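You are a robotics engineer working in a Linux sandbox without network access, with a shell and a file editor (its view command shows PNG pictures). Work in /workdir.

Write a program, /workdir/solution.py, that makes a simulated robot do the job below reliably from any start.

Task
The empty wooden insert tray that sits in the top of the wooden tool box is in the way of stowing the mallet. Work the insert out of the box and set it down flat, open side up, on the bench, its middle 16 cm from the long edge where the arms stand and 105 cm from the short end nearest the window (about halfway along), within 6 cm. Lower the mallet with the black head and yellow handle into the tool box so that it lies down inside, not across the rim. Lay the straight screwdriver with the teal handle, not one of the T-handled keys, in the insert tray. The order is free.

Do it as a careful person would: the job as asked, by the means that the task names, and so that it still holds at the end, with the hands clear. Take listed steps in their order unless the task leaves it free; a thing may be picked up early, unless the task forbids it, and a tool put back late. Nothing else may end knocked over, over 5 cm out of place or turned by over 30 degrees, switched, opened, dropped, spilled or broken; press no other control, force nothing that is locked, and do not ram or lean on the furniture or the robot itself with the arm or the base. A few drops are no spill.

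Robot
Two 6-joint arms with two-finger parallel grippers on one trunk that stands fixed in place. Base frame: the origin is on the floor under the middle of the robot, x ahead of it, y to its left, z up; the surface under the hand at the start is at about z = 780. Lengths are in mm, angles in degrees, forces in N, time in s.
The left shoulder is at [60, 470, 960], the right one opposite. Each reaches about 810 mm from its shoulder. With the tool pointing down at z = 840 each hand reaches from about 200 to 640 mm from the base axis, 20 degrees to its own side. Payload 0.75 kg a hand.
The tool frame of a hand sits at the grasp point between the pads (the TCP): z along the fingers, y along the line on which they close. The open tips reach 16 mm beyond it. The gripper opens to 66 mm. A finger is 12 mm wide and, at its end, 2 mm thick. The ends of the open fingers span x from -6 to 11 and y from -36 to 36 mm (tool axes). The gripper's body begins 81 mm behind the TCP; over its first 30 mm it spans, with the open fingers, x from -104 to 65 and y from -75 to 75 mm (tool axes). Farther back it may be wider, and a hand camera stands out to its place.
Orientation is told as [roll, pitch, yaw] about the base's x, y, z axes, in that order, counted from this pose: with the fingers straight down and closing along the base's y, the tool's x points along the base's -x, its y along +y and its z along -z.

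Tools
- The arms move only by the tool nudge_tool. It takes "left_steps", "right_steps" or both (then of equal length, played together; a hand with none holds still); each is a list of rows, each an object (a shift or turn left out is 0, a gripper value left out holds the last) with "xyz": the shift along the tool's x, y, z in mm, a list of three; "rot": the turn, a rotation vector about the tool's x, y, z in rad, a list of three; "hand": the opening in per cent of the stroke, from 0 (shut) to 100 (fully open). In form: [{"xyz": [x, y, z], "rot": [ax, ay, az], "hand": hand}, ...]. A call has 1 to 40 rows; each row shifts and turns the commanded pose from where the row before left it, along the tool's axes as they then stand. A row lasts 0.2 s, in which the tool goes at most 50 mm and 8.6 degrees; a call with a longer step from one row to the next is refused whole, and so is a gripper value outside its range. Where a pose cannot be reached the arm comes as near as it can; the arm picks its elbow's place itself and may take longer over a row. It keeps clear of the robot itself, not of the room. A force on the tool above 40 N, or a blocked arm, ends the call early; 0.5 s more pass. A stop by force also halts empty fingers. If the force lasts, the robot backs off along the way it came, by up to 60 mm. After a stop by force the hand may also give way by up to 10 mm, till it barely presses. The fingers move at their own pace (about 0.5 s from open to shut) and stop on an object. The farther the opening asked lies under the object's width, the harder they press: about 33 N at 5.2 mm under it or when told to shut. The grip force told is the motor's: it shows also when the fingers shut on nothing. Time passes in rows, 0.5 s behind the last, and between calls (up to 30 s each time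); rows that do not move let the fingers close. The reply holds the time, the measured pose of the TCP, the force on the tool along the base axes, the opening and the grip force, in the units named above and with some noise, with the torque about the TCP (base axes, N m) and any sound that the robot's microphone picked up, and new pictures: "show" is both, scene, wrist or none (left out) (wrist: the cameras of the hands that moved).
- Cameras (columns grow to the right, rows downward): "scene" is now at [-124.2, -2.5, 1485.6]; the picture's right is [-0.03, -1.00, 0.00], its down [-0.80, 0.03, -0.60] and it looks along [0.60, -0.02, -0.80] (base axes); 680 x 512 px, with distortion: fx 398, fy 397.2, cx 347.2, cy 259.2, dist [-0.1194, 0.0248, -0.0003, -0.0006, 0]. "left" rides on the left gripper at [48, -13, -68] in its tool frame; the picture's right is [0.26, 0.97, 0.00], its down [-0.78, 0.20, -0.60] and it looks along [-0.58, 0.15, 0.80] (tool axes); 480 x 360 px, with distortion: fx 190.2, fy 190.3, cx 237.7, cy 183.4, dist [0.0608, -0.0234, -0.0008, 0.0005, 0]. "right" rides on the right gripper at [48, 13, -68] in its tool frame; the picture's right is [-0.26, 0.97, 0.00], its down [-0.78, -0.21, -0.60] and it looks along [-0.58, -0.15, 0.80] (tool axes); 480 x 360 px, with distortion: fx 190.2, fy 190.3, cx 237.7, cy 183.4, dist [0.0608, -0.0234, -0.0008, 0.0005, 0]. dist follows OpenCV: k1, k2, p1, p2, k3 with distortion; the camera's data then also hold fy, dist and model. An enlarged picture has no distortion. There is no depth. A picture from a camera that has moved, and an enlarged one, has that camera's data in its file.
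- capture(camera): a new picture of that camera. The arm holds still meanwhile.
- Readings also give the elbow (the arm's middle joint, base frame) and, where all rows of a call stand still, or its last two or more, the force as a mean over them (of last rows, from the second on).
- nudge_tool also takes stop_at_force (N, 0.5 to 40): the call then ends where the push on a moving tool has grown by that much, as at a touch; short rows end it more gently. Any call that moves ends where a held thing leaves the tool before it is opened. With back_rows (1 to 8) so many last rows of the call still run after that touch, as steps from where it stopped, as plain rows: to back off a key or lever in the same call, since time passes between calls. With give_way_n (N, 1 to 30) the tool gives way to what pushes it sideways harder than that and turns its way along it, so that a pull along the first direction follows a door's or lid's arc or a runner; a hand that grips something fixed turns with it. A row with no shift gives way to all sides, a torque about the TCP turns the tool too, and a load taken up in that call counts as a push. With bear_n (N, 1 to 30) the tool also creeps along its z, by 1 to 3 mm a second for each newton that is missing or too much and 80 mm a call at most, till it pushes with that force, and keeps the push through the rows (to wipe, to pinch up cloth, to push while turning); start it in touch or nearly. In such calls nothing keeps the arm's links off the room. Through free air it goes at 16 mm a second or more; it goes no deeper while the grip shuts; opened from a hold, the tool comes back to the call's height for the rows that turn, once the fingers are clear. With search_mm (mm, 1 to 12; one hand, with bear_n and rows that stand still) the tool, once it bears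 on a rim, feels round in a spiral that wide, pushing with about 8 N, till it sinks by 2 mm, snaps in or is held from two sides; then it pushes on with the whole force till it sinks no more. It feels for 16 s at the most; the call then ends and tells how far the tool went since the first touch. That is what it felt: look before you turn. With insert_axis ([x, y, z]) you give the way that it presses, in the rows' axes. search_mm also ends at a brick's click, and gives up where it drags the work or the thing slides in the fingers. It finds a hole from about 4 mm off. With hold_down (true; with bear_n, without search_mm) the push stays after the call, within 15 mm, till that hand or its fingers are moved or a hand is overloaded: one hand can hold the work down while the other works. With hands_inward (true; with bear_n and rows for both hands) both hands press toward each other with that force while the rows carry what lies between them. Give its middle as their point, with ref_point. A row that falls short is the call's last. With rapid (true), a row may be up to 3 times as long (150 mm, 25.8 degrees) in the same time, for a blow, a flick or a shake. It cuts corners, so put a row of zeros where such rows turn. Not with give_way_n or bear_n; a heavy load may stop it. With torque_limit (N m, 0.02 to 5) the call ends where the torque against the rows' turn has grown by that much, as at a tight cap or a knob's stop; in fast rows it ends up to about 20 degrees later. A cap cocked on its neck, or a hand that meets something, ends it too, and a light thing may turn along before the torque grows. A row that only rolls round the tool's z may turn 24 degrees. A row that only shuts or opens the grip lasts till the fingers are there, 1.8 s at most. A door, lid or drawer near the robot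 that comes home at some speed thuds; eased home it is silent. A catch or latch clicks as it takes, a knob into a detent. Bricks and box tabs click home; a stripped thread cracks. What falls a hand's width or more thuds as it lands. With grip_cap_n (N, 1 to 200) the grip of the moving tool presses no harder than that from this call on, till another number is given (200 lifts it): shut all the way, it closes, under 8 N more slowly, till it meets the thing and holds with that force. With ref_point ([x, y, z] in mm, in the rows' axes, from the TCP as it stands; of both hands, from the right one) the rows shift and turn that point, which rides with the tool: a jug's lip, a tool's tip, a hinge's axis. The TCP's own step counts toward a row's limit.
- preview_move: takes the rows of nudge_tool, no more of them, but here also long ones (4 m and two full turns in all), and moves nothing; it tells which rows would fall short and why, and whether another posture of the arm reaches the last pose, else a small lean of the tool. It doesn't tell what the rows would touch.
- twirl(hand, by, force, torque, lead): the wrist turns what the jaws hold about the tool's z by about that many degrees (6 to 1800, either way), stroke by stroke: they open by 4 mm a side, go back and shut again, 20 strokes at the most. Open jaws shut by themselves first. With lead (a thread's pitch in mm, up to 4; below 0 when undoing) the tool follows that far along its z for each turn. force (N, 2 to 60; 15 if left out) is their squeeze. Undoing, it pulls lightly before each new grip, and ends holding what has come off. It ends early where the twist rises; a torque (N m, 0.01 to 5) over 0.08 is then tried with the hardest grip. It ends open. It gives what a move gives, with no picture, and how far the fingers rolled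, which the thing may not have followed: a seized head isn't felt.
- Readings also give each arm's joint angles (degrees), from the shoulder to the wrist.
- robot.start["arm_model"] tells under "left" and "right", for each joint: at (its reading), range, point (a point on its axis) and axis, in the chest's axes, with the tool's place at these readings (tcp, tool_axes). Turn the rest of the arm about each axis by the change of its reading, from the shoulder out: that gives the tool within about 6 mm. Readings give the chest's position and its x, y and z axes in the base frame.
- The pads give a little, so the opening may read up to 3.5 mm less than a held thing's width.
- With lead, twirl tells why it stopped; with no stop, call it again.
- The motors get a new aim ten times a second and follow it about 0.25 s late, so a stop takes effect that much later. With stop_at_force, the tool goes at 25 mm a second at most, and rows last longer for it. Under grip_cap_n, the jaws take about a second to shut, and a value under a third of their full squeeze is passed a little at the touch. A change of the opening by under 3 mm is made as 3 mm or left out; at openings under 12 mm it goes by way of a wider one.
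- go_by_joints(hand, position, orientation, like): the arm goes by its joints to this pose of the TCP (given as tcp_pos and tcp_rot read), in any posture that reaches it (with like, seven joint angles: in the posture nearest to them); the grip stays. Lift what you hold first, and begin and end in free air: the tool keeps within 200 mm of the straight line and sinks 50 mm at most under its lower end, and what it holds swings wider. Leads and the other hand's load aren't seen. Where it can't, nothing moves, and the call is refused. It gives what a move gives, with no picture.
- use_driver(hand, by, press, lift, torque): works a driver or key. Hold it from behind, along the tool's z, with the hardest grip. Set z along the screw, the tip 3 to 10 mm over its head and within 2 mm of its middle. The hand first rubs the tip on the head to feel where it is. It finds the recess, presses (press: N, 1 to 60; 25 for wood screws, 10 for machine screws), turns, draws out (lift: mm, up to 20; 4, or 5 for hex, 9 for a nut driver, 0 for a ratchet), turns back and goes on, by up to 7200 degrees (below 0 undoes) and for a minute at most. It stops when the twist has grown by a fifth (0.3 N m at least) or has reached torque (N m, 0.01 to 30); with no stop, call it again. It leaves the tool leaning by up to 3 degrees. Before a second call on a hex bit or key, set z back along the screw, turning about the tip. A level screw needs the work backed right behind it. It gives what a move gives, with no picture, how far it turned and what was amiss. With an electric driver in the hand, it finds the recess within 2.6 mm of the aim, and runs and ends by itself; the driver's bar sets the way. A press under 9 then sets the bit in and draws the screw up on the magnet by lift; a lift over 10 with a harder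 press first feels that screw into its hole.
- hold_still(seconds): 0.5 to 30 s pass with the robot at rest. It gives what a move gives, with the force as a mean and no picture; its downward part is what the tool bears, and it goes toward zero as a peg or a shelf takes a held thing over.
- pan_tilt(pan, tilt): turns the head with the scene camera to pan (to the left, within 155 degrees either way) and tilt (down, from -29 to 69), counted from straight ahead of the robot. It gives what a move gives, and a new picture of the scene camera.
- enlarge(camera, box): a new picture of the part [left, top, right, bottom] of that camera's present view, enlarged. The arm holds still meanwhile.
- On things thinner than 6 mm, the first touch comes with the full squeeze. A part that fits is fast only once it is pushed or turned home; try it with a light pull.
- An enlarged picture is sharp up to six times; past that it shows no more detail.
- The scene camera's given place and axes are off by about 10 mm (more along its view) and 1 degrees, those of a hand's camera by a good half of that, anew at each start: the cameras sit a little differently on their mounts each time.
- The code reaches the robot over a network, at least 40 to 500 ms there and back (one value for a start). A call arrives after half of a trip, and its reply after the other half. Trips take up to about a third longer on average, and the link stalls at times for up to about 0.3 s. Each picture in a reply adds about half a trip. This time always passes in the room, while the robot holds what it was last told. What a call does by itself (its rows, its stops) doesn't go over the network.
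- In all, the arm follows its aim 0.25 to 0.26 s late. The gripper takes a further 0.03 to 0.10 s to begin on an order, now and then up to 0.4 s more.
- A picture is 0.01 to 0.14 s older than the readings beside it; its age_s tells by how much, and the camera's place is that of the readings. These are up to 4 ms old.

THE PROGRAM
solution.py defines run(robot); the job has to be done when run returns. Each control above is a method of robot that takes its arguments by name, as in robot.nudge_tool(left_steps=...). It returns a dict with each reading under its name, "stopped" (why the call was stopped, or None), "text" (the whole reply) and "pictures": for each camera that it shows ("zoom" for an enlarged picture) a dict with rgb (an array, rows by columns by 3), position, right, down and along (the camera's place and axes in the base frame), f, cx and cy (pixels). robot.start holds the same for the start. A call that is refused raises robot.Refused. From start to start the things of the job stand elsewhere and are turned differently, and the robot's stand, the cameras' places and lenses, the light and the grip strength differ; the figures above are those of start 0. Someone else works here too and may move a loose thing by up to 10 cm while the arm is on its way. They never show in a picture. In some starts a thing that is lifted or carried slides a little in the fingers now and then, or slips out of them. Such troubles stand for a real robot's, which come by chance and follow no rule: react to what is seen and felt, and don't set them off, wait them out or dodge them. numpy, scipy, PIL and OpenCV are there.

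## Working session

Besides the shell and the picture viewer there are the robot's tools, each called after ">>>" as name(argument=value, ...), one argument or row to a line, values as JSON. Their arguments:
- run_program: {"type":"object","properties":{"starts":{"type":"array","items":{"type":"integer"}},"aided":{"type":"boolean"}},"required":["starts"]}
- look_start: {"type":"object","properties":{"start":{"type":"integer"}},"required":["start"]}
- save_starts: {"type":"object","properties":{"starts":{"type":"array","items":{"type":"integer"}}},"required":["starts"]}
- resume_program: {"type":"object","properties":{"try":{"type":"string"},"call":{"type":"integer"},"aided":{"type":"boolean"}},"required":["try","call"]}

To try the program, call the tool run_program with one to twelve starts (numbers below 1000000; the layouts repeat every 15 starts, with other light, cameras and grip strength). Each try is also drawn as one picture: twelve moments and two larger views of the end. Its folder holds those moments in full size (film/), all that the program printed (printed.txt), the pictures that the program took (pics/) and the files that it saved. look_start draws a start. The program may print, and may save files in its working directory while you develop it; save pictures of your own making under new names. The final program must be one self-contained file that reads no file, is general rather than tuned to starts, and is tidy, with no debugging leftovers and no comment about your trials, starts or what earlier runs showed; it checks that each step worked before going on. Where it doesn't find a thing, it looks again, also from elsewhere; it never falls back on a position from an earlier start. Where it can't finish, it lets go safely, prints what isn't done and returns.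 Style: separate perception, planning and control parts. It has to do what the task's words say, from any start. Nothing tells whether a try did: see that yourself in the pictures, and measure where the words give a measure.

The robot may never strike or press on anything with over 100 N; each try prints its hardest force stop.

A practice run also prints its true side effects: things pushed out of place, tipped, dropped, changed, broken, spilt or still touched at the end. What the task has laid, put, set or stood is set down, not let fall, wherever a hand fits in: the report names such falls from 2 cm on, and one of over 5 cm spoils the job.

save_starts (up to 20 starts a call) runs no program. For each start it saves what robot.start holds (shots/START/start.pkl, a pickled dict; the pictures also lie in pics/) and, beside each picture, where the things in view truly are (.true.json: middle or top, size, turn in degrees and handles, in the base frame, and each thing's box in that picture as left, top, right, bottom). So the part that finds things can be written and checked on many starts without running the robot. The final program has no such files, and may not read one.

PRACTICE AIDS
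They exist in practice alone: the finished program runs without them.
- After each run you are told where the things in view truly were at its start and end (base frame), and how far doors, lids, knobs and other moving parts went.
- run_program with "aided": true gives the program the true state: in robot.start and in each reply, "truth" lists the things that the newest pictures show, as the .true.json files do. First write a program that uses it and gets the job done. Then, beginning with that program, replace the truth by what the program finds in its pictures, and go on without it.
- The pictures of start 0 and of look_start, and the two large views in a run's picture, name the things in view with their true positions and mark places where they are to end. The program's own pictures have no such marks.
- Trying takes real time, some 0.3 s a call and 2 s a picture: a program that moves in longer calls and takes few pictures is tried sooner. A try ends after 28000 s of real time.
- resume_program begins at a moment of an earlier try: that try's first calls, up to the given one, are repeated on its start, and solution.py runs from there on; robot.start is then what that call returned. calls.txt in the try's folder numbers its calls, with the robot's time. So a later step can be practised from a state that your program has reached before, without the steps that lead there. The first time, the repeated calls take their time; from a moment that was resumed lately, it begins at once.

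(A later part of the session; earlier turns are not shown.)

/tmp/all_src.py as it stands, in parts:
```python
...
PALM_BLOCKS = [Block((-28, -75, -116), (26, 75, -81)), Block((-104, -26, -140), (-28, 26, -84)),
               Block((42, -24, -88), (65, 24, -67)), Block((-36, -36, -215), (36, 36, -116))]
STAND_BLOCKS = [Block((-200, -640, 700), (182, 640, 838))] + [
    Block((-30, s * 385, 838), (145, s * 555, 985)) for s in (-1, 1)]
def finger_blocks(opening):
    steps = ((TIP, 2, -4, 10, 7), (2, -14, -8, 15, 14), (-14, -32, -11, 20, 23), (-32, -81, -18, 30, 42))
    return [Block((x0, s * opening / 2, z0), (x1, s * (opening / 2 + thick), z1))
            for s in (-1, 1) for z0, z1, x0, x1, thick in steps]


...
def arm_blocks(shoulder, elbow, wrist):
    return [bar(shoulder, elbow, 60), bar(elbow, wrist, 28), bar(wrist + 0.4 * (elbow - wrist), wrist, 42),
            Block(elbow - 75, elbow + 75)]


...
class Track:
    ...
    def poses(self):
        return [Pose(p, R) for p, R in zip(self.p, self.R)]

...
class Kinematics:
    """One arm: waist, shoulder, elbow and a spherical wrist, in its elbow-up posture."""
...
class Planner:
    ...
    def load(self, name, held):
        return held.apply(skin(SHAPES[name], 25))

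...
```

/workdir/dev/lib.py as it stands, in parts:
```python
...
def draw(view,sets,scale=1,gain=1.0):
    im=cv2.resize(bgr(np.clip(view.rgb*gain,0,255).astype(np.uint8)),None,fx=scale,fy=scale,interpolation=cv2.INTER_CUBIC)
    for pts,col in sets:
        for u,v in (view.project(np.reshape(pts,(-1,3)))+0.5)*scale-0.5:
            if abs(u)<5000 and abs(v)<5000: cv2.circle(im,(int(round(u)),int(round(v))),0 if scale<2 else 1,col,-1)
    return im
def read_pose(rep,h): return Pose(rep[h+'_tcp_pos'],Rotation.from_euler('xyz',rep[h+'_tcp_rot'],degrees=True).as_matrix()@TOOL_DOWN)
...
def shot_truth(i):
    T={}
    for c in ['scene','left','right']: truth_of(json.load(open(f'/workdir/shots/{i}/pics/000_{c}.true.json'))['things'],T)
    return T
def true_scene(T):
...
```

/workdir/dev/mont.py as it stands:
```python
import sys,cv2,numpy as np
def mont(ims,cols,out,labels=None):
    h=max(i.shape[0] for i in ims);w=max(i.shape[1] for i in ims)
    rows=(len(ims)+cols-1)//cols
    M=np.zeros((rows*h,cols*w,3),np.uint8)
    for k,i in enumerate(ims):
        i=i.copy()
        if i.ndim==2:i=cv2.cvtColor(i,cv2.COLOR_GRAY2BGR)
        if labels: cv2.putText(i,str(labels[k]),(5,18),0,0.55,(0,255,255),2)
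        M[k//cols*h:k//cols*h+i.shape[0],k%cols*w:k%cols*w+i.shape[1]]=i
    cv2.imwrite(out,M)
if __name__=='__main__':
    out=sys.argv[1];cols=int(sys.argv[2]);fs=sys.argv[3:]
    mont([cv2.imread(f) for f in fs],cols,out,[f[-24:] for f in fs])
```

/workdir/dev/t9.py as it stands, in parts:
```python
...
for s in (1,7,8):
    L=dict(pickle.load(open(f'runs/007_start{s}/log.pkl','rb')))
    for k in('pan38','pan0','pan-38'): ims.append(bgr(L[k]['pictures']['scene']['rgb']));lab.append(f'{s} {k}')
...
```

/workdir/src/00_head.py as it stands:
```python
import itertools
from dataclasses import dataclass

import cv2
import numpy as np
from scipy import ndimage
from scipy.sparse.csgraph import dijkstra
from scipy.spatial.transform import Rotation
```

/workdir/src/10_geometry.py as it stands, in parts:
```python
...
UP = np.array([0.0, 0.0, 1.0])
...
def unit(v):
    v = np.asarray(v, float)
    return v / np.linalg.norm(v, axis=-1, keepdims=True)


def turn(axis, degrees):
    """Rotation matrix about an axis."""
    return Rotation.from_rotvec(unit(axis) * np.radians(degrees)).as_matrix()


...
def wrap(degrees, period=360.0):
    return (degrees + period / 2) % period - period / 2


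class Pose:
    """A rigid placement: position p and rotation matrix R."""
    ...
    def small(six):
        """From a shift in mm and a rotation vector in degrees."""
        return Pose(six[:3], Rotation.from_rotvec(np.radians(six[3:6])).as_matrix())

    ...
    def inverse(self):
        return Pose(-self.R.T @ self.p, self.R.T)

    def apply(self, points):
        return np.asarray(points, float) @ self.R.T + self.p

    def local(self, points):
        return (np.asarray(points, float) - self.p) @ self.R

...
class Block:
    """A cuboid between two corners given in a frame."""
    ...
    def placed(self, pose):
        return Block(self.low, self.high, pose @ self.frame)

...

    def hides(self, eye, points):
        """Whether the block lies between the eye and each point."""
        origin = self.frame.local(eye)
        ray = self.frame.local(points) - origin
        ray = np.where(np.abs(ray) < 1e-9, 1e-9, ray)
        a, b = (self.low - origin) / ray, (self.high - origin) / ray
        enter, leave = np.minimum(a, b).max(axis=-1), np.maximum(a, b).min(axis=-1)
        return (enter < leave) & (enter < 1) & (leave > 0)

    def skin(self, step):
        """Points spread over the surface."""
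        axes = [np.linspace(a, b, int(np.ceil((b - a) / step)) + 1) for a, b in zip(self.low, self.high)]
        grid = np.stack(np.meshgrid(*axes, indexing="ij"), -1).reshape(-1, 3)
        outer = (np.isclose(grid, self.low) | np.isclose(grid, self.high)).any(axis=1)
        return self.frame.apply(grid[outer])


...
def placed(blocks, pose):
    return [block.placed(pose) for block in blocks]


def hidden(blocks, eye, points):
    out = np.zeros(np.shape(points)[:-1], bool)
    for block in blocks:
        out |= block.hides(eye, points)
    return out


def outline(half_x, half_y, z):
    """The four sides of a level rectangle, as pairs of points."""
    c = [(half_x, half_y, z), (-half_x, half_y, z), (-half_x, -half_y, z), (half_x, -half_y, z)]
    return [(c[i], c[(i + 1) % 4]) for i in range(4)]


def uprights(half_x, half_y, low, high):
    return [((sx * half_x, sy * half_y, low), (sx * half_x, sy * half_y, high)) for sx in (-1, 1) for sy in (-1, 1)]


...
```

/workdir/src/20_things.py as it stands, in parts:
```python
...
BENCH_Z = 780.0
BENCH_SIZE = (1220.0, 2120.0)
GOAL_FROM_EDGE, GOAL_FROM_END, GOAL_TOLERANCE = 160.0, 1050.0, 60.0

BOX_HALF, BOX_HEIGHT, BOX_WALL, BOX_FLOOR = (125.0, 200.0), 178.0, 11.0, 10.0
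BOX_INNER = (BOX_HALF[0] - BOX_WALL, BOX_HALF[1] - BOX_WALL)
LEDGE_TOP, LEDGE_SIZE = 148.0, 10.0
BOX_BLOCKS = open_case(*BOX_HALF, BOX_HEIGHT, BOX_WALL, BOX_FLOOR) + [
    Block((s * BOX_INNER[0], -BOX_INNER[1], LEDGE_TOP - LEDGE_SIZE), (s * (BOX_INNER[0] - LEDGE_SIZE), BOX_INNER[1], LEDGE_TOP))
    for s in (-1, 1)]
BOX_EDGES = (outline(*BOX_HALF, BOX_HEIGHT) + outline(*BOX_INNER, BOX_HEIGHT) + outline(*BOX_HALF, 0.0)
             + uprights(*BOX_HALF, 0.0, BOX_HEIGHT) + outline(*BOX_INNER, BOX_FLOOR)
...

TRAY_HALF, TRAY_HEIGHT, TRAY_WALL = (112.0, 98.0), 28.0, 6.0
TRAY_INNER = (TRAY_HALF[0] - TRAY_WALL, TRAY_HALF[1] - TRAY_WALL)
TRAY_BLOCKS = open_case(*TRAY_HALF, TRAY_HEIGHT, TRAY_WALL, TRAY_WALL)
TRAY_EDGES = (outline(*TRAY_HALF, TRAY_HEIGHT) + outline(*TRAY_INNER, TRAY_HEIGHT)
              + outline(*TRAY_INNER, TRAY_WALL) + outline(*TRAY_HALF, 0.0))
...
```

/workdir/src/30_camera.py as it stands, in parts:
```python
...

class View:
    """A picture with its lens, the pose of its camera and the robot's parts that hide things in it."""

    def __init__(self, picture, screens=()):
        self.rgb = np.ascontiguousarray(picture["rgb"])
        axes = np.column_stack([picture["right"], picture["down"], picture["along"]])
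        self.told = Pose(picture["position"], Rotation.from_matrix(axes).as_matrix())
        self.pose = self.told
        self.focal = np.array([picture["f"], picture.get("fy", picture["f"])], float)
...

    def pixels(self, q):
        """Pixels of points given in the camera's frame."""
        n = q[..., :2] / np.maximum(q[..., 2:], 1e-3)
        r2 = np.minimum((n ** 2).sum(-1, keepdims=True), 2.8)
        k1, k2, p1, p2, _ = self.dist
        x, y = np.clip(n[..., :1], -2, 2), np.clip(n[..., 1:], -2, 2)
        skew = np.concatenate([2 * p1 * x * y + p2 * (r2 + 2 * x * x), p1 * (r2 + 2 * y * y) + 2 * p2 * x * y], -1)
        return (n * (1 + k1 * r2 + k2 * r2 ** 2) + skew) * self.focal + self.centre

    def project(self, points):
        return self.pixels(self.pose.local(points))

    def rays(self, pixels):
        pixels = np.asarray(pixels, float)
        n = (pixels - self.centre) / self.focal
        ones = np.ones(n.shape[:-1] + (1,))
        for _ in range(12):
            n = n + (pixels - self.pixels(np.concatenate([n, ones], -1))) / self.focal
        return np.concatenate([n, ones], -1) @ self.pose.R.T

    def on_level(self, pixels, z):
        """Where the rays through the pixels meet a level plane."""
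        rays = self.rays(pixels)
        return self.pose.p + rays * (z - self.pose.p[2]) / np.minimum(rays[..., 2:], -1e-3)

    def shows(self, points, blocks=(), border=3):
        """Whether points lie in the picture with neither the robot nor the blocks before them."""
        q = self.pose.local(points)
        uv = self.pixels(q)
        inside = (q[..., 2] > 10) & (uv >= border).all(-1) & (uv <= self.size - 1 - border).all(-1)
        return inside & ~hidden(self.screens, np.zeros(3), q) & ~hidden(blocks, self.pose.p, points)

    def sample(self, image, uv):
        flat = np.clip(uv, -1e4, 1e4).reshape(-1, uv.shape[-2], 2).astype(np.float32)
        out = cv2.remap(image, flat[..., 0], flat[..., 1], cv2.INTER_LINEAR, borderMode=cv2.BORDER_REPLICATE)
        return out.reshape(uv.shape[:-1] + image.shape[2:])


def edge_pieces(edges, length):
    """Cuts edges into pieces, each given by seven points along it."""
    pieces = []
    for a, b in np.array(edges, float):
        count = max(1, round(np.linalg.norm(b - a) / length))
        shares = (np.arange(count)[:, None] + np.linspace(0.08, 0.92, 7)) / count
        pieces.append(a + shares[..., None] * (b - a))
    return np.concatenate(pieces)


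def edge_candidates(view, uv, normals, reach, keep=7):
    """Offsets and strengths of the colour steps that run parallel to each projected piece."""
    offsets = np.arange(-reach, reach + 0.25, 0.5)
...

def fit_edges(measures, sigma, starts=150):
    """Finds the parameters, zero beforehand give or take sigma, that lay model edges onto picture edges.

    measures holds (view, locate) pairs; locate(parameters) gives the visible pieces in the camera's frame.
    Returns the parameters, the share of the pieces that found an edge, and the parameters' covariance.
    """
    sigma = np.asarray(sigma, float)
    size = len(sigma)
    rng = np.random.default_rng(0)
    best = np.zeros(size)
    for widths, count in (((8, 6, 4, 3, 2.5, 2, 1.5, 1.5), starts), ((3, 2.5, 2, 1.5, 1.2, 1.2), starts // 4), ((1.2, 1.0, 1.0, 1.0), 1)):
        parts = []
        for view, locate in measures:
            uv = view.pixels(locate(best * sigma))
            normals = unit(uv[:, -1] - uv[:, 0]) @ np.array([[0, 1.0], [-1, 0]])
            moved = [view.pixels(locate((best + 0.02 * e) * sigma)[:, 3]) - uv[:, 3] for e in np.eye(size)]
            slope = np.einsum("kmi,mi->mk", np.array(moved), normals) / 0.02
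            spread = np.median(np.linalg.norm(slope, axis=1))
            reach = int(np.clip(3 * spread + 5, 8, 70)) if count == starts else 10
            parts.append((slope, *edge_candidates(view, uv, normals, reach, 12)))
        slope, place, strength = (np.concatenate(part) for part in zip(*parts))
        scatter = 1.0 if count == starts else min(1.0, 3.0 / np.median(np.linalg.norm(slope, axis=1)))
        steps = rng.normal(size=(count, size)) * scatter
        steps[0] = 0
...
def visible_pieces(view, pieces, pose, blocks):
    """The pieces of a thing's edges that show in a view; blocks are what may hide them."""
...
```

View /workdir/view/a.png

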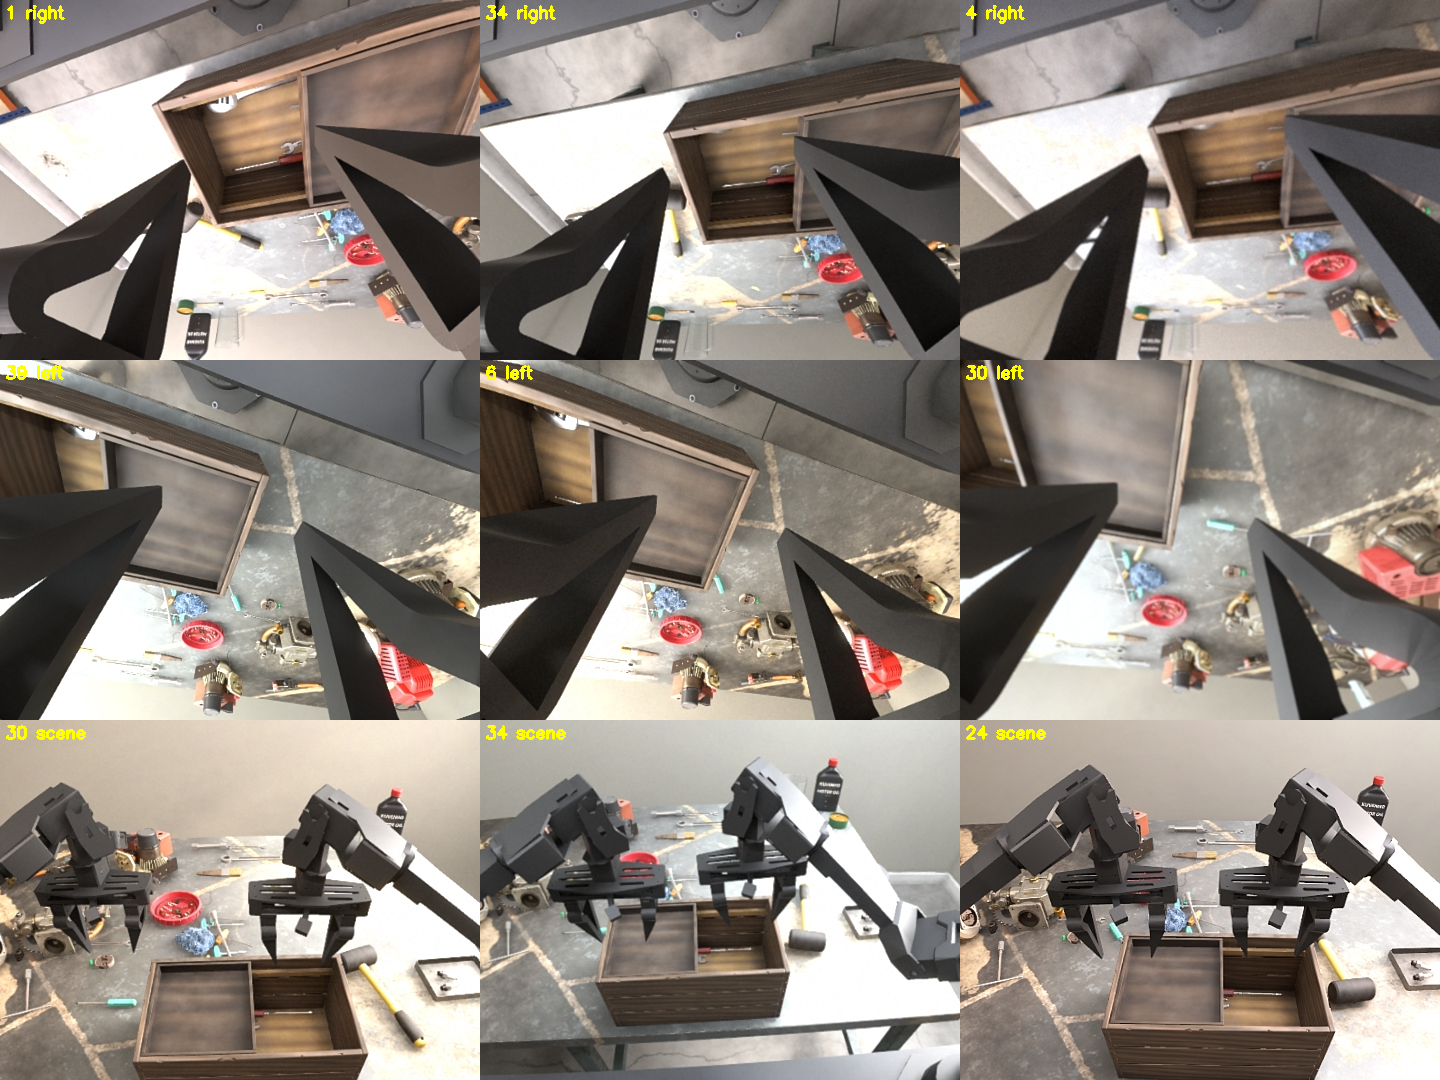

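```bash
cd /workdir; python - <<'EOF'
import re
p='src/10_geometry.py';s=open(p).read()
a=s.index("    def hides(self, eye, points):");b=s.index("    def skin(self, step):")
s=s[:a]+'''    def entry(self, eye, rays):
        """How many times its length each ray from the eye goes before it meets the block."""
        origin, rays = self.frame.local(eye), rays @ self.frame.R
        rays = np.where(np.abs(rays) < 1e-9, 1e-9, rays)
        a, b = (self.low - origin) / rays, (self.high - origin) / rays
        near, far = np.minimum(a, b), np.maximum(a, b)
        enter = np.maximum(np.maximum(near[..., 0], near[..., 1]), near[..., 2])
        leave = np.minimum(np.minimum(far[..., 0], far[..., 1]), far[..., 2])
        return np.where((enter < leave) & (leave > 0), enter, np.inf)

'''+s[b:]
a=s.index("def hidden(");b=s.index("def outline(")
s=s[:a]+'''def first_entry(blocks, eye, rays):
    out = np.full(rays.shape[:-1], np.inf)
    for block in blocks:
        out = np.minimum(out, block.entry(eye, rays))
    return out


'''+s[b:]
open(p,'w').write(s)

p='src/30_camera.py';s=open(p).read()
a=s.index("class View:");b=s.index("    def pixels(self, q):")
s=s[:a]+'''def told_pose(picture):
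    axes = np.column_stack([picture["right"], picture["down"], picture["along"]])
    return Pose(picture["position"], Rotation.from_matrix(axes).as_matrix())


class View:
    """A picture with its lens, the pose of its camera and the robot's parts that hide things in it."""

    def __init__(self, picture, pose, screens=()):
        self.rgb = np.ascontiguousarray(picture["rgb"])
        self.pose = pose
        self.focal = np.array([picture["f"], picture.get("fy", picture["f"])], float)
        self.centre = np.array([picture["cx"], picture["cy"]], float)
        self.dist = np.array(picture.get("dist", np.zeros(5)), float)
        self.size = np.array(self.rgb.shape[1::-1])
        self.screens = placed(screens, pose.inverse())
        self.shade = np.log(cv2.GaussianBlur(self.rgb.astype(np.float32), (0, 0), 0.7) + 12.0)

    @cached_property
    def paints(self):
        """How yellow, how dark and how teal each pixel is, in steps that the eye would just call clear."""
        r, g, b = self.shade.transpose(2, 0, 1)
        yellow = np.maximum(g - b - 1.3 * np.abs(r - g), 0)
        teal = np.maximum(g - r - 1.5 * np.maximum(b - g, 0) - np.maximum(g - b - 0.1, 0), 0)
        return np.dstack([yellow / 0.1, -(r + g + b) / 0.9, teal / 0.1]).astype(np.float32)

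'''+s[b:]
a=s.index("    def rays(self, pixels):");b=s.index("    def sample(self, image, uv):")
s=s[:a]+'''    def rays(self, pixels):
        """Rays through the pixels, in the camera's frame and of depth one."""
        n = (pixels - self.centre) / self.focal
        ones = np.ones(n.shape[:-1] + (1,))
        for _ in range(6):
            n = n + (pixels - self.pixels(np.concatenate([n, ones], -1))) / self.focal
        return np.concatenate([n, ones], -1)

    def on_level(self, pixels, z):
        """Where the rays through the pixels meet a level plane."""
        rays = self.rays(np.asarray(pixels, float)) @ self.pose.R.T
        return self.pose.p + rays * (z - self.pose.p[2]) / np.minimum(rays[..., 2:], -1e-3)

    def obstacles(self, blocks):
        return self.screens + placed(blocks, self.pose.inverse())

    def shows(self, points, blocks=(), border=3):
        """Whether points lie in the picture with neither the robot nor the blocks before them."""
        q = self.pose.local(points)
        uv = self.pixels(q)
        inside = (q[..., 2] > 10) & (uv >= border).all(-1) & (uv <= self.size - 1 - border).all(-1)
        return inside & (first_entry(self.obstacles(blocks), np.zeros(3), q) >= 1)

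    def sight(self, blocks, step=3):
        """For each pixel, the depth at which the robot or one of the blocks begins; zero at the border."""
        grid = np.dstack(np.meshgrid(*(np.arange(0, n, step) + step // 2 for n in self.size))).astype(float)
        depth = np.minimum(first_entry(self.obstacles(blocks), np.zeros(3), self.rays(grid)), 1e4).astype(np.float32)
        depth = cv2.resize(depth, None, fx=step, fy=step, interpolation=cv2.INTER_NEAREST)
        depth = cv2.erode(depth[:self.size[1], :self.size[0]], np.ones((3, 3), np.uint8))
        depth[[0, -1]], depth[:, [0, -1]] = 0, 0
        return depth

    def within(self, sight, q, uv):
        """Whether points, given in the camera's frame and as pixels, lie before what bounds the sight."""
        at = np.clip(uv + 0.5, 0, self.size - 1).astype(int)
        return (q[..., 2] > 10) & (q[..., 2] < sight[at[..., 1], at[..., 0]])

'''+s[b:]
open(p,'w').write(s)
p='src/00_head.py';s=open(p).read()
s=s.replace("from dataclasses import dataclass\n","from dataclasses import dataclass\nfrom functools import cached_property\n")
open(p,'w').write(s)
EOF
cat > src/32_cases.py <<'EOF'
# ----------------------------------------------------------------------------
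# Perception: the bench, the box and the tray
# ----------------------------------------------------------------------------

GOOD_FIT = 0.55
WORK_MIDDLE, WORK_RADIUS = np.array([450.0, 0.0]), 620.0


def find_rectangles(views, z, half, blocks, middle, radius, yaws, step, count):
    """The likeliest places (x, y, yaw) of a level rectangle whose middle is within radius of the given one."""
    n = int((radius + np.hypot(*half)) / step) + 2
    ticks = np.arange(-n, n + 1) * step
    points = np.dstack([*np.meshgrid(middle[0] + ticks, middle[1] + ticks), np.full((len(ticks),) * 2, z)])
    tensor, cover = np.zeros(points.shape, np.float32), np.zeros(points.shape[:2], np.float32)
    for view in views:
        q = view.pose.local(points)
        uv = view.pixels(q)
        seen = cv2.erode(view.within(view.sight(blocks), q, uv).astype(np.float32), np.ones((3, 3), np.uint8))
        flat = view.sample(view.shade, uv)
        gx, gy = (cv2.Sobel(flat, cv2.CV_32F, *order, scale=0.125) for order in ((1, 0), (0, 1)))
        tensor += np.dstack([(gx * gx).mean(-1), (gx * gy).mean(-1), (gy * gy).mean(-1)]) * seen[..., None]
        cover += seen
    tensor /= np.maximum(cover, 1)[..., None]
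    hx, hy = (int(round(h / step)) for h in half)
    found = []
    for yaw in yaws:
        c, s = np.cos(np.radians(yaw)), np.sin(np.radians(yaw))
        across_x, across_y = (tensor @ np.float32(w) for w in ((c * c, 2 * c * s, s * s), (s * s, -2 * c * s, c * c)))
        lean = (across_x - across_y) / (across_x + across_y + 0.04 ** 2)
        lean = cv2.warpAffine(lean, cv2.getRotationMatrix2D((n, n), float(yaw), 1), lean.shape)
        ends = cv2.dilate(cv2.boxFilter(lean, -1, (1, 2 * hy + 1), normalize=False), np.ones((1, 3), np.uint8))
        sides = cv2.dilate(cv2.boxFilter(-lean, -1, (2 * hx + 1, 1), normalize=False), np.ones((3, 1), np.uint8))
        score = sum(np.roll(ends, k * hx, 1) + np.roll(sides, k * hy, 0) for k in (-1, 1))
        score[np.hypot(*np.meshgrid(ticks, ticks)) > radius] = -np.inf
        for _ in range(count):
            row, column = np.unravel_index(score.argmax(), score.shape)
            found.append((score[row, column], *(middle + turn(UP, yaw)[:2, :2] @ ticks[[column, row]]), yaw))
            score[max(row - 2, 0):row + 3, max(column - 2, 0):column + 3] = -np.inf
    best = []
    for _, x, y, yaw in sorted(found, reverse=True):
        if all(np.hypot(x - u, y - v) > 2.5 * step or abs(wrap(yaw - w, 180)) > 6 for u, v, w in best):
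            best.append((x, y, yaw))
    return best[:count]


def fit_case(views, pieces, blocks, others, guess, sigma, starts=150):
    """Fits a thing's edges; sigma tells how far it may be shifted and turned from the guess, in its own frame.

    Returns the pose and the share of the edges that were found, which is None if too little is in sight.
    """
    sigma = np.array(sigma, float)
    free = np.eye(6)[sigma > 0]
    pose, score = guess, None
    for scale in (1.0, 0.3):
        around = pose
        shown = [(view, visible_pieces(view, pieces, around, others + placed(blocks, around))) for view in views]
        if sum(len(seen) for _, seen in shown) < 10:
            return pose, None
        measures = [(view, lambda x, v=view, p=seen: (v.pose.inverse() @ around @ Pose.small(x @ free)).apply(p))
                    for view, seen in shown if len(seen)]
        x, score, _ = fit_edges(measures, sigma[sigma > 0] * scale, starts)
        pose = around @ Pose.small(x @ free)
    return pose, score


def best_fit(fits):
    """The pose of the best of some fits, if it is good."""
    pose, score = max(fits, key=lambda fit: fit[1] or 0.0, default=(None, None))
    return pose if score and score > GOOD_FIT else None


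def find_bench(views, others):
    """The bench's frame: at its corner on the arms' side and at the window end, x across it, y along it."""
    half = np.array(BENCH_SIZE) / 2
    middle = np.array([half[0] + 200, 0.0])
    pieces = edge_pieces(BENCH_EDGES, 60)
    slab = [Block((*-half, -BENCH_SLAB), (*half, 0))]
    guesses = find_rectangles(views, BENCH_Z, half, others, middle, 600.0, np.arange(-8, 8.1, 1), 8.0, 4)
    pose = best_fit([fit_case(views, pieces, slab, others, Pose.flat(x, y, BENCH_Z, yaw), (10, 10, 0, 0, 0, 0.7))
                     for x, y, yaw in guesses])
    return pose and pose @ Pose((*-half, 0))


def box_guesses(views):
    rim = np.array(BOX_HALF) - BOX_WALL / 2
    found = find_rectangles(views, BENCH_Z + BOX_HEIGHT, rim, [], WORK_MIDDLE, WORK_RADIUS, np.arange(-90, 90, 3), 6.0, 6)
    return [Pose.flat(x, y, BENCH_Z, yaw) for x, y, yaw in found]


def tray_guesses(views, others):
    rim = np.array(TRAY_HALF) - TRAY_WALL / 2
    found = find_rectangles(views, BENCH_Z + TRAY_HEIGHT, rim, others, WORK_MIDDLE, WORK_RADIUS, np.arange(-90, 90, 4), 5.0, 8)
    return [Pose.flat(x, y, BENCH_Z, yaw) for x, y, yaw in found]


def seated_tray(box, along):
    return box @ Pose((0, along, LEDGE_TOP))


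def find_seated_tray(views, box):
    """Slides the tray along the ledges to where it best explains what shows inside the box; None if it is empty."""
    travel = BOX_INNER[1] - TRAY_HALF[1]
    options = [seated_tray(box, along) for along in np.linspace(-travel, travel, 61)] + [None]
    ends = TRAY_PIECES[np.abs(TRAY_PIECES[:, 0, 1] - TRAY_PIECES[:, -1, 1]) < 1]
    walls = placed(BOX_BLOCKS, box)

    def evidence(tray):
        blocks = walls + (placed(TRAY_BLOCKS, tray) if tray else [])
        total = 0.0
        for view, (pose, pieces) in itertools.product(views, [(box, INSIDE_PIECES)] + ([(tray, ends)] if tray else [])):
            seen = visible_pieces(view, pieces, pose, blocks)
            total += (edge_support(view, pose.apply(seen)) - 0.45).sum() if len(seen) else 0.0
        return total

    return max(options, key=evidence)


EOF
python - <<'EOF'
p='/workdir/src/30_camera.py';s=open(p).read()
a=s.index("def fit_edges(")
s=s[:a]+'''def piece_normals(uv):
    return unit(uv[:, -1] - uv[:, 0]) @ np.array([[0, 1.0], [-1, 0]])


def edge_support(view, pieces):
    """From 0 to 1, how clear an edge lies right on each piece."""
    uv = view.project(pieces)
    place, strength = edge_candidates(view, uv, piece_normals(uv), 4, 3)
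    return (strength * np.exp(-0.5 * (place / 1.2) ** 2)).max(axis=1)


'''+s[a:]
s=s.replace("            normals = unit(uv[:, -1] - uv[:, 0]) @ np.array([[0, 1.0], [-1, 0]])\n","            normals = piece_normals(uv)\n")
open(p,'w').write(s)
p='/workdir/src/32_cases.py';s=open(p).read()
s=s.replace("GOOD_FIT = 0.55\n","GOOD_FIT = 0.55\nBOX_PIECES, TRAY_PIECES = edge_pieces(BOX_EDGES, 40), edge_pieces(TRAY_EDGES, 30)\nINSIDE_PIECES = edge_pieces(BOX_INSIDE_EDGES, 25)\n")
open(p,'w').write(s)
p='/workdir/src/20_things.py';s=open(p).read()
s=s.replace("BENCH_SIZE = (1220.0, 2120.0)\n","BENCH_SIZE, BENCH_SLAB = (1220.0, 2120.0), 40.0\nBENCH_EDGES = [edge for z in (0.0, -BENCH_SLAB) for edge in outline(BENCH_SIZE[0] / 2, BENCH_SIZE[1] / 2, z)]\n")
a=s.index("BOX_EDGES = (");b=s.index("TRAY_HALF, TRAY_HEIGHT")
s=s[:a]+'''BOX_INSIDE_EDGES = outline(*BOX_INNER, BOX_FLOOR) + [
    ((s * x, -BOX_INNER[1], z), (s * x, BOX_INNER[1], z)) for s in (-1, 1)
    for x, z in ((BOX_INNER[0], LEDGE_TOP), (BOX_INNER[0] - LEDGE_SIZE, LEDGE_TOP - LEDGE_SIZE))]
BOX_EDGES = (outline(*BOX_HALF, BOX_HEIGHT) + outline(*BOX_INNER, BOX_HEIGHT) + outline(*BOX_HALF, 0.0)
             + uprights(*BOX_HALF, 0.0, BOX_HEIGHT) + BOX_INSIDE_EDGES)

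'''+s[b:]
open(p,'w').write(s)
EOF
cat >> dev/lib.py <<'EOF'
def screens_of(rep,start,c):
    scr=list(STAND_BLOCKS)
    for h in('left','right'):
        Tp=read_pose(rep,h);k=Kinematics(start,h)
        scr+=placed(finger_blocks(rep[h+'_gripper_width']),Tp)
        if h!=c: scr+=placed(PALM_BLOCKS,Tp)+arm_blocks(k.shoulder,np.array(rep[h+'_elbow']),Tp.apply((0,0,-200)))
    return scr
def raw_view(rep,start,c):
    p=rep['pictures'][c];return View(p,told_pose(p),screens_of(rep,start,c))
def true_view(rep,start,c,s):
    v=raw_view(rep,start,c);org=read_pose(rep,c) if c!='scene' else v.pose;rel=org.inverse()@v.pose
    pieces=np.concatenate([s.poses['box'].apply(BOX_PIECES),s.poses['tray'].apply(TRAY_PIECES)])
    vis=visible_pieces(v,pieces,Pose(),s.blocks('mallet','screwdriver'))
    if len(vis)<15: return None
    x,sc,cov=fit_edges([(v,lambda x:(org@Pose.small(x)@rel).local(vis))],[8,8,8,3,3,3] if c!='scene' else [10,10,20,1,1,1],400)
    v.pose=org@Pose.small(x)@rel;v.x=x
    return v if sc>.55 else None
EOF
cat > dev/t12.py <<'EOF'
from lib import *
import time
ims=[]
for s in (1,2,3,5,7,8):
    L=dict(pickle.load(open(f'runs/007_start{s}/log.pkl','rb')));T=true_scene(shot_truth(s))
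    v=raw_view(L['pan0'],L['start'],'scene');t0=time.time()
    g=box_guesses([v]);print(s,T.poses['box'],g[:2],round(time.time()-t0,2))
    v=true_view(L['pan0'],L['start'],'scene',T);t0=time.time()
    print('  tray',T.poses['tray'],find_seated_tray([v],T.poses['box']),round(time.time()-t0,2))
    v2=raw_view(L['pan-38'],L['start'],'scene');v2.pose=v2.pose@Pose.small(v.x)
    v3=raw_view(L['pan38'],L['start'],'scene');v3.pose=v3.pose@Pose.small(v.x)
    for vs in([v],[v,v2],[v,v2,v3]):
        t0=time.time();print('  bench',T.bench,find_bench(vs,placed(BOX_BLOCKS,T.poses['box'])),round(time.time()-t0,2))
    if s in(3,7):
        pts=(T.bench@Pose((610,1060,0))).apply(edge_pieces(BENCH_EDGES,150))
        ims+=[draw(u,[(pts[u.shows(pts)],(0,255,0))]) for u in(v,v2)]
mont(ims,2,'view/a.png')
EOF
python dev/t12.py
```

```text
1 [390.0, -20.0, 780.0] [0.0, 0.0, 0.0] [[378.0, 0.0, 780.0] [0.0, 0.0, 0.0], [378.0, -18.0, 780.0] [0.0, 0.0, 0.0]] 0.2
  tray [390.0, 69.0, 928.0] [0.0, 0.0, 0.0] [390.0, 68.0, 928.0] [0.0, 0.0, 0.0] 0.32
  bench [240.0, -720.0, 780.0] [0.0, 0.0, 0.0] [221.8, -723.7, 780.0] [0.0, 0.0, 0.2] 0.39
  bench [240.0, -720.0, 780.0] [0.0, 0.0, 0.0] [220.9, -721.6, 780.0] [0.0, 0.0, 0.2] 0.56
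  bench [240.0, -720.0, 780.0] [0.0, 0.0, 0.0] [220.3, -720.3, 780.0] [0.0, 0.0, 0.1] 0.79
2 [390.0, 30.0, 780.0] [0.0, 0.0, 0.0] [[396.0, 6.0, 780.0] [0.0, 0.0, 0.0], [402.0, 24.0, 780.0] [0.0, 0.0, 0.0]] 0.2
  tray [390.0, 119.0, 928.0] [0.0, 0.0, 0.0] [390.0, 118.0, 928.0] [0.0, 0.0, 0.0] 0.33
  bench [240.0, -670.0, 780.0] [0.0, 0.0, 0.0] [220.8, -669.6, 780.0] [0.0, 0.0, 0.1] 0.44
  bench [240.0, -670.0, 780.0] [0.0, 0.0, 0.0] [221.0, -667.5, 780.0] [0.0, 0.0, 0.1] 0.77
  bench [240.0, -670.0, 780.0] [0.0, 0.0, 0.0] [221.9, -668.1, 780.0] [0.0, 0.0, 0.2] 1.13
3 [340.0, -20.0, 780.0] [0.0, 0.0, 0.0] [[330.0, -18.0, 780.0] [0.0, 0.0, 0.0], [342.0, -36.0, 780.0] [0.0, 0.0, 0.0]] 0.25
  tray [340.0, 69.0, 928.0] [0.0, 0.0, 0.0] [340.0, 68.0, 928.0] [0.0, 0.0, 0.0] 0.38
  bench [190.0, -720.0, 780.0] [0.0, 0.0, 0.0] [176.1, -723.9, 780.0] [0.0, 0.0, 0.4] 0.45
  bench [190.0, -720.0, 780.0] [0.0, 0.0, 0.0] [175.3, -721.9, 780.0] [0.0, 0.0, 0.3] 0.63
  bench [190.0, -720.0, 780.0] [0.0, 0.0, 0.0] [177.3, -722.0, 780.0] [0.0, 0.0, 0.4] 0.84
5 [333.0, -24.0, 780.0] [0.0, 0.0, 0.0] [[330.0, -24.0, 780.0] [0.0, 0.0, 0.0], [312.0, -24.0, 780.0] [0.0, 0.0, 0.0]] 0.29
  tray [333.0, 65.0, 928.0] [0.0, 0.0, 0.0] [333.0, 64.0, 928.0] [0.0, 0.0, 0.0] 0.31
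  bench [190.0, -720.0, 780.0] [0.0, 0.0, 0.0] [176.3, -727.2, 780.0] [0.0, 0.0, 0.5] 0.37
  bench [190.0, -720.0, 780.0] [0.0, 0.0, 0.0] None 0.56
  bench [190.0, -720.0, 780.0] [0.0, 0.0, 0.0] None 0.78
7 [440.0, -20.0, 780.0] [0.0, 0.0, 0.0] [[432.0, -6.0, 780.0] [0.0, 0.0, 0.0], [432.0, 12.0, 780.0] [0.0, 0.0, 0.0]] 0.22
  tray [440.0, 69.0, 928.0] [0.0, 0.0, 0.0] [440.0, 68.0, 928.0] [0.0, 0.0, 0.0] 0.33
  bench [290.0, -720.0, 780.0] [0.0, 0.0, 0.0] None 0.49
  bench [290.0, -720.0, 780.0] [0.0, 0.0, 0.0] [288.0, -718.0, 780.0] [0.0, 0.0, 0.0] 0.73
  bench [290.0, -720.0, 780.0] [0.0, 0.0, 0.0] None 1.13
8 [390.0, 30.0, 780.0] [0.0, 0.0, 0.0] [[384.0, 42.0, 780.0] [0.0, 0.0, 0.0], [378.0, 24.0, 780.0] [0.0, 0.0, 0.0]] 0.23
  tray [390.0, 119.0, 928.0] [0.0, 0.0, 0.0] [390.0, 118.0, 928.0] [0.0, 0.0, 0.0] 0.33
  bench [240.0, -670.0, 780.0] [0.0, 0.0, 0.0] [222.8, -676.1, 780.0] [0.0, 0.0, 0.2] 0.43
  bench [240.0, -670.0, 780.0] [0.0, 0.0, 0.0] None 0.69
  bench [240.0, -670.0, 780.0] [0.0, 0.0, 0.0] [239.6, -672.5, 780.0] [0.0, 0.0, 0.2] 0.94
```

View /workdir/view/a.png

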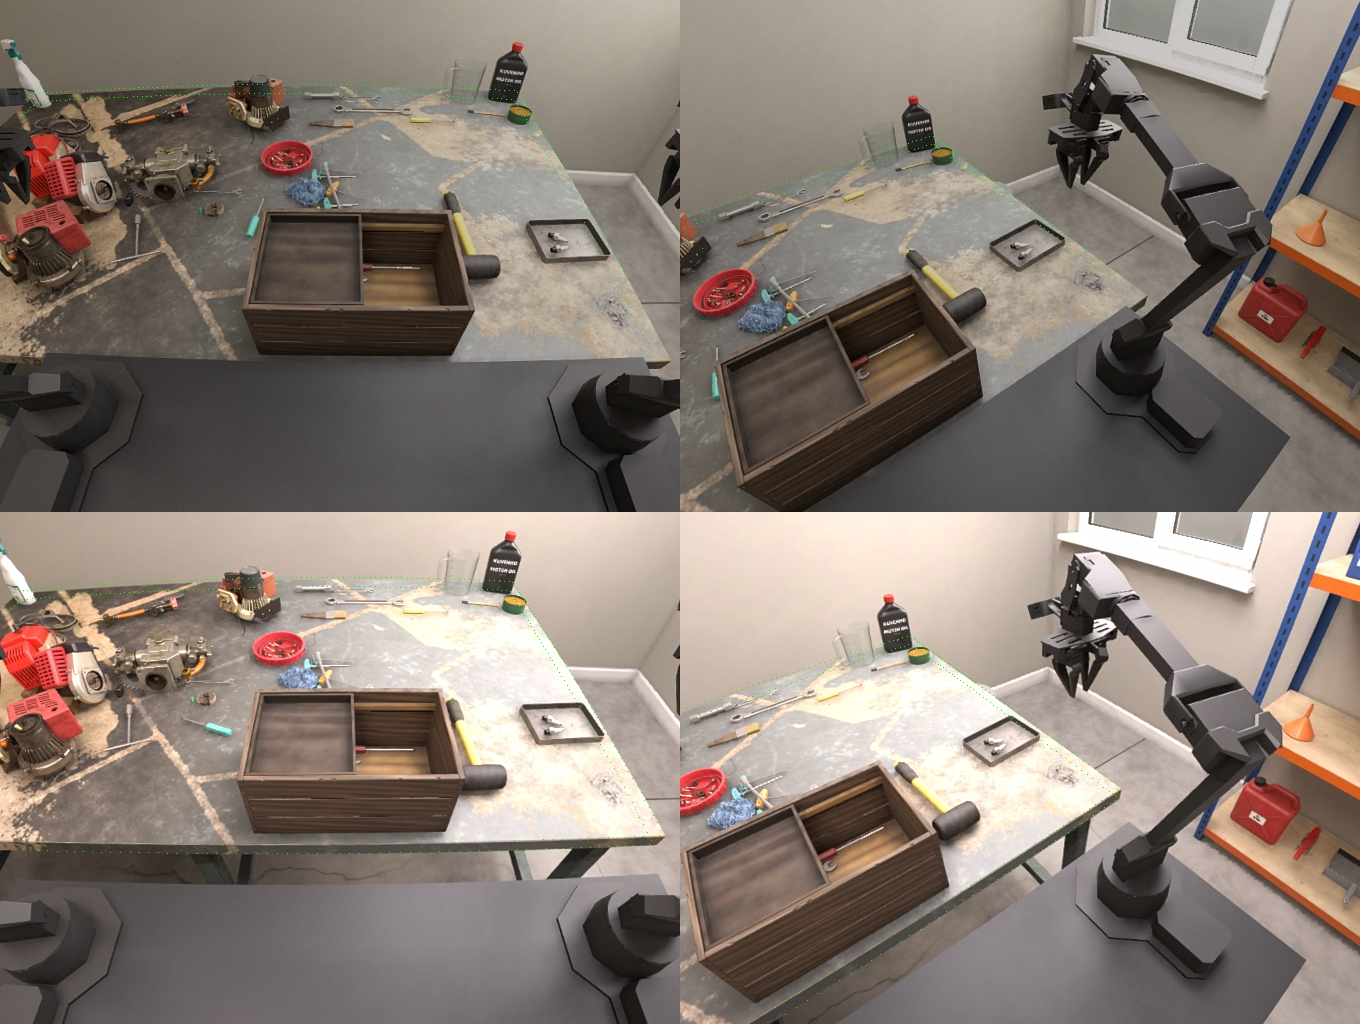

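```bash
cd /workdir; cat > dev/t13.py <<'EOF'
from lib import *
for s in (1,2,3,5,7,8):
    L=dict(pickle.load(open(f'runs/007_start{s}/log.pkl','rb')));T=true_scene(shot_truth(s))
    v=true_view(L['pan0'],L['start'],'scene',T);vs=[v]
    for k in('pan-38','pan38'):
        u=raw_view(L[k],L['start'],'scene');u.pose=u.pose@Pose.small(v.x);vs.append(u)
    bl=placed(BOX_BLOCKS,T.poses['box'])
    def scan(f,rng):
        out=[]
        for t in rng:
            P=T.bench.apply(edge_pieces([f(t)],60));out.append(np.concatenate([edge_support(u,p) for u in vs for p in[P[u.shows(P,bl).all(1)]] if len(p)]+[[0]]).mean())
        return f'{rng[np.argmax(out)]} ({max(out):.2f})'
    print(s,'far',scan(lambda t:((t,0,0),(t,2120,0)),np.arange(1160,1260,2)),'end',scan(lambda t:((0,t,0),(1200,t,0)),np.arange(-30,30,2)),'front',scan(lambda t:((t,0,0),(t,2120,0)),np.arange(-8,20,1)),'slab',scan(lambda t:((0,0,-t),(0,2120,-t)),np.arange(15,60,1)),'left',scan(lambda t:((0,t,0),(1200,t,0)),np.arange(2050,2200,4)))
EOF
python dev/t13.py
```

```text
1 far 1200 (0.46) end 0 (0.68) front -3 (0.94) slab 44 (0.83) left 2094 (0.44)
2 far 1198 (0.52) end 4 (0.69) front -3 (0.92) slab 44 (0.53) left 2090 (0.41)
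3 far 1200 (0.49) end 2 (0.63) front 12 (0.64) slab 15 (0.00) left 2094 (0.42)
5 far 1196 (0.46) end 2 (0.60) front -8 (0.00) slab 15 (0.00) left 2094 (0.49)
7 far 1198 (0.47) end 2 (0.72) front -3 (0.94) slab 42 (0.72) left 2090 (0.52)
8 far 1206 (0.41) end -2 (0.63) front -3 (0.93) slab 44 (0.72) left 2070 (0.05)
```

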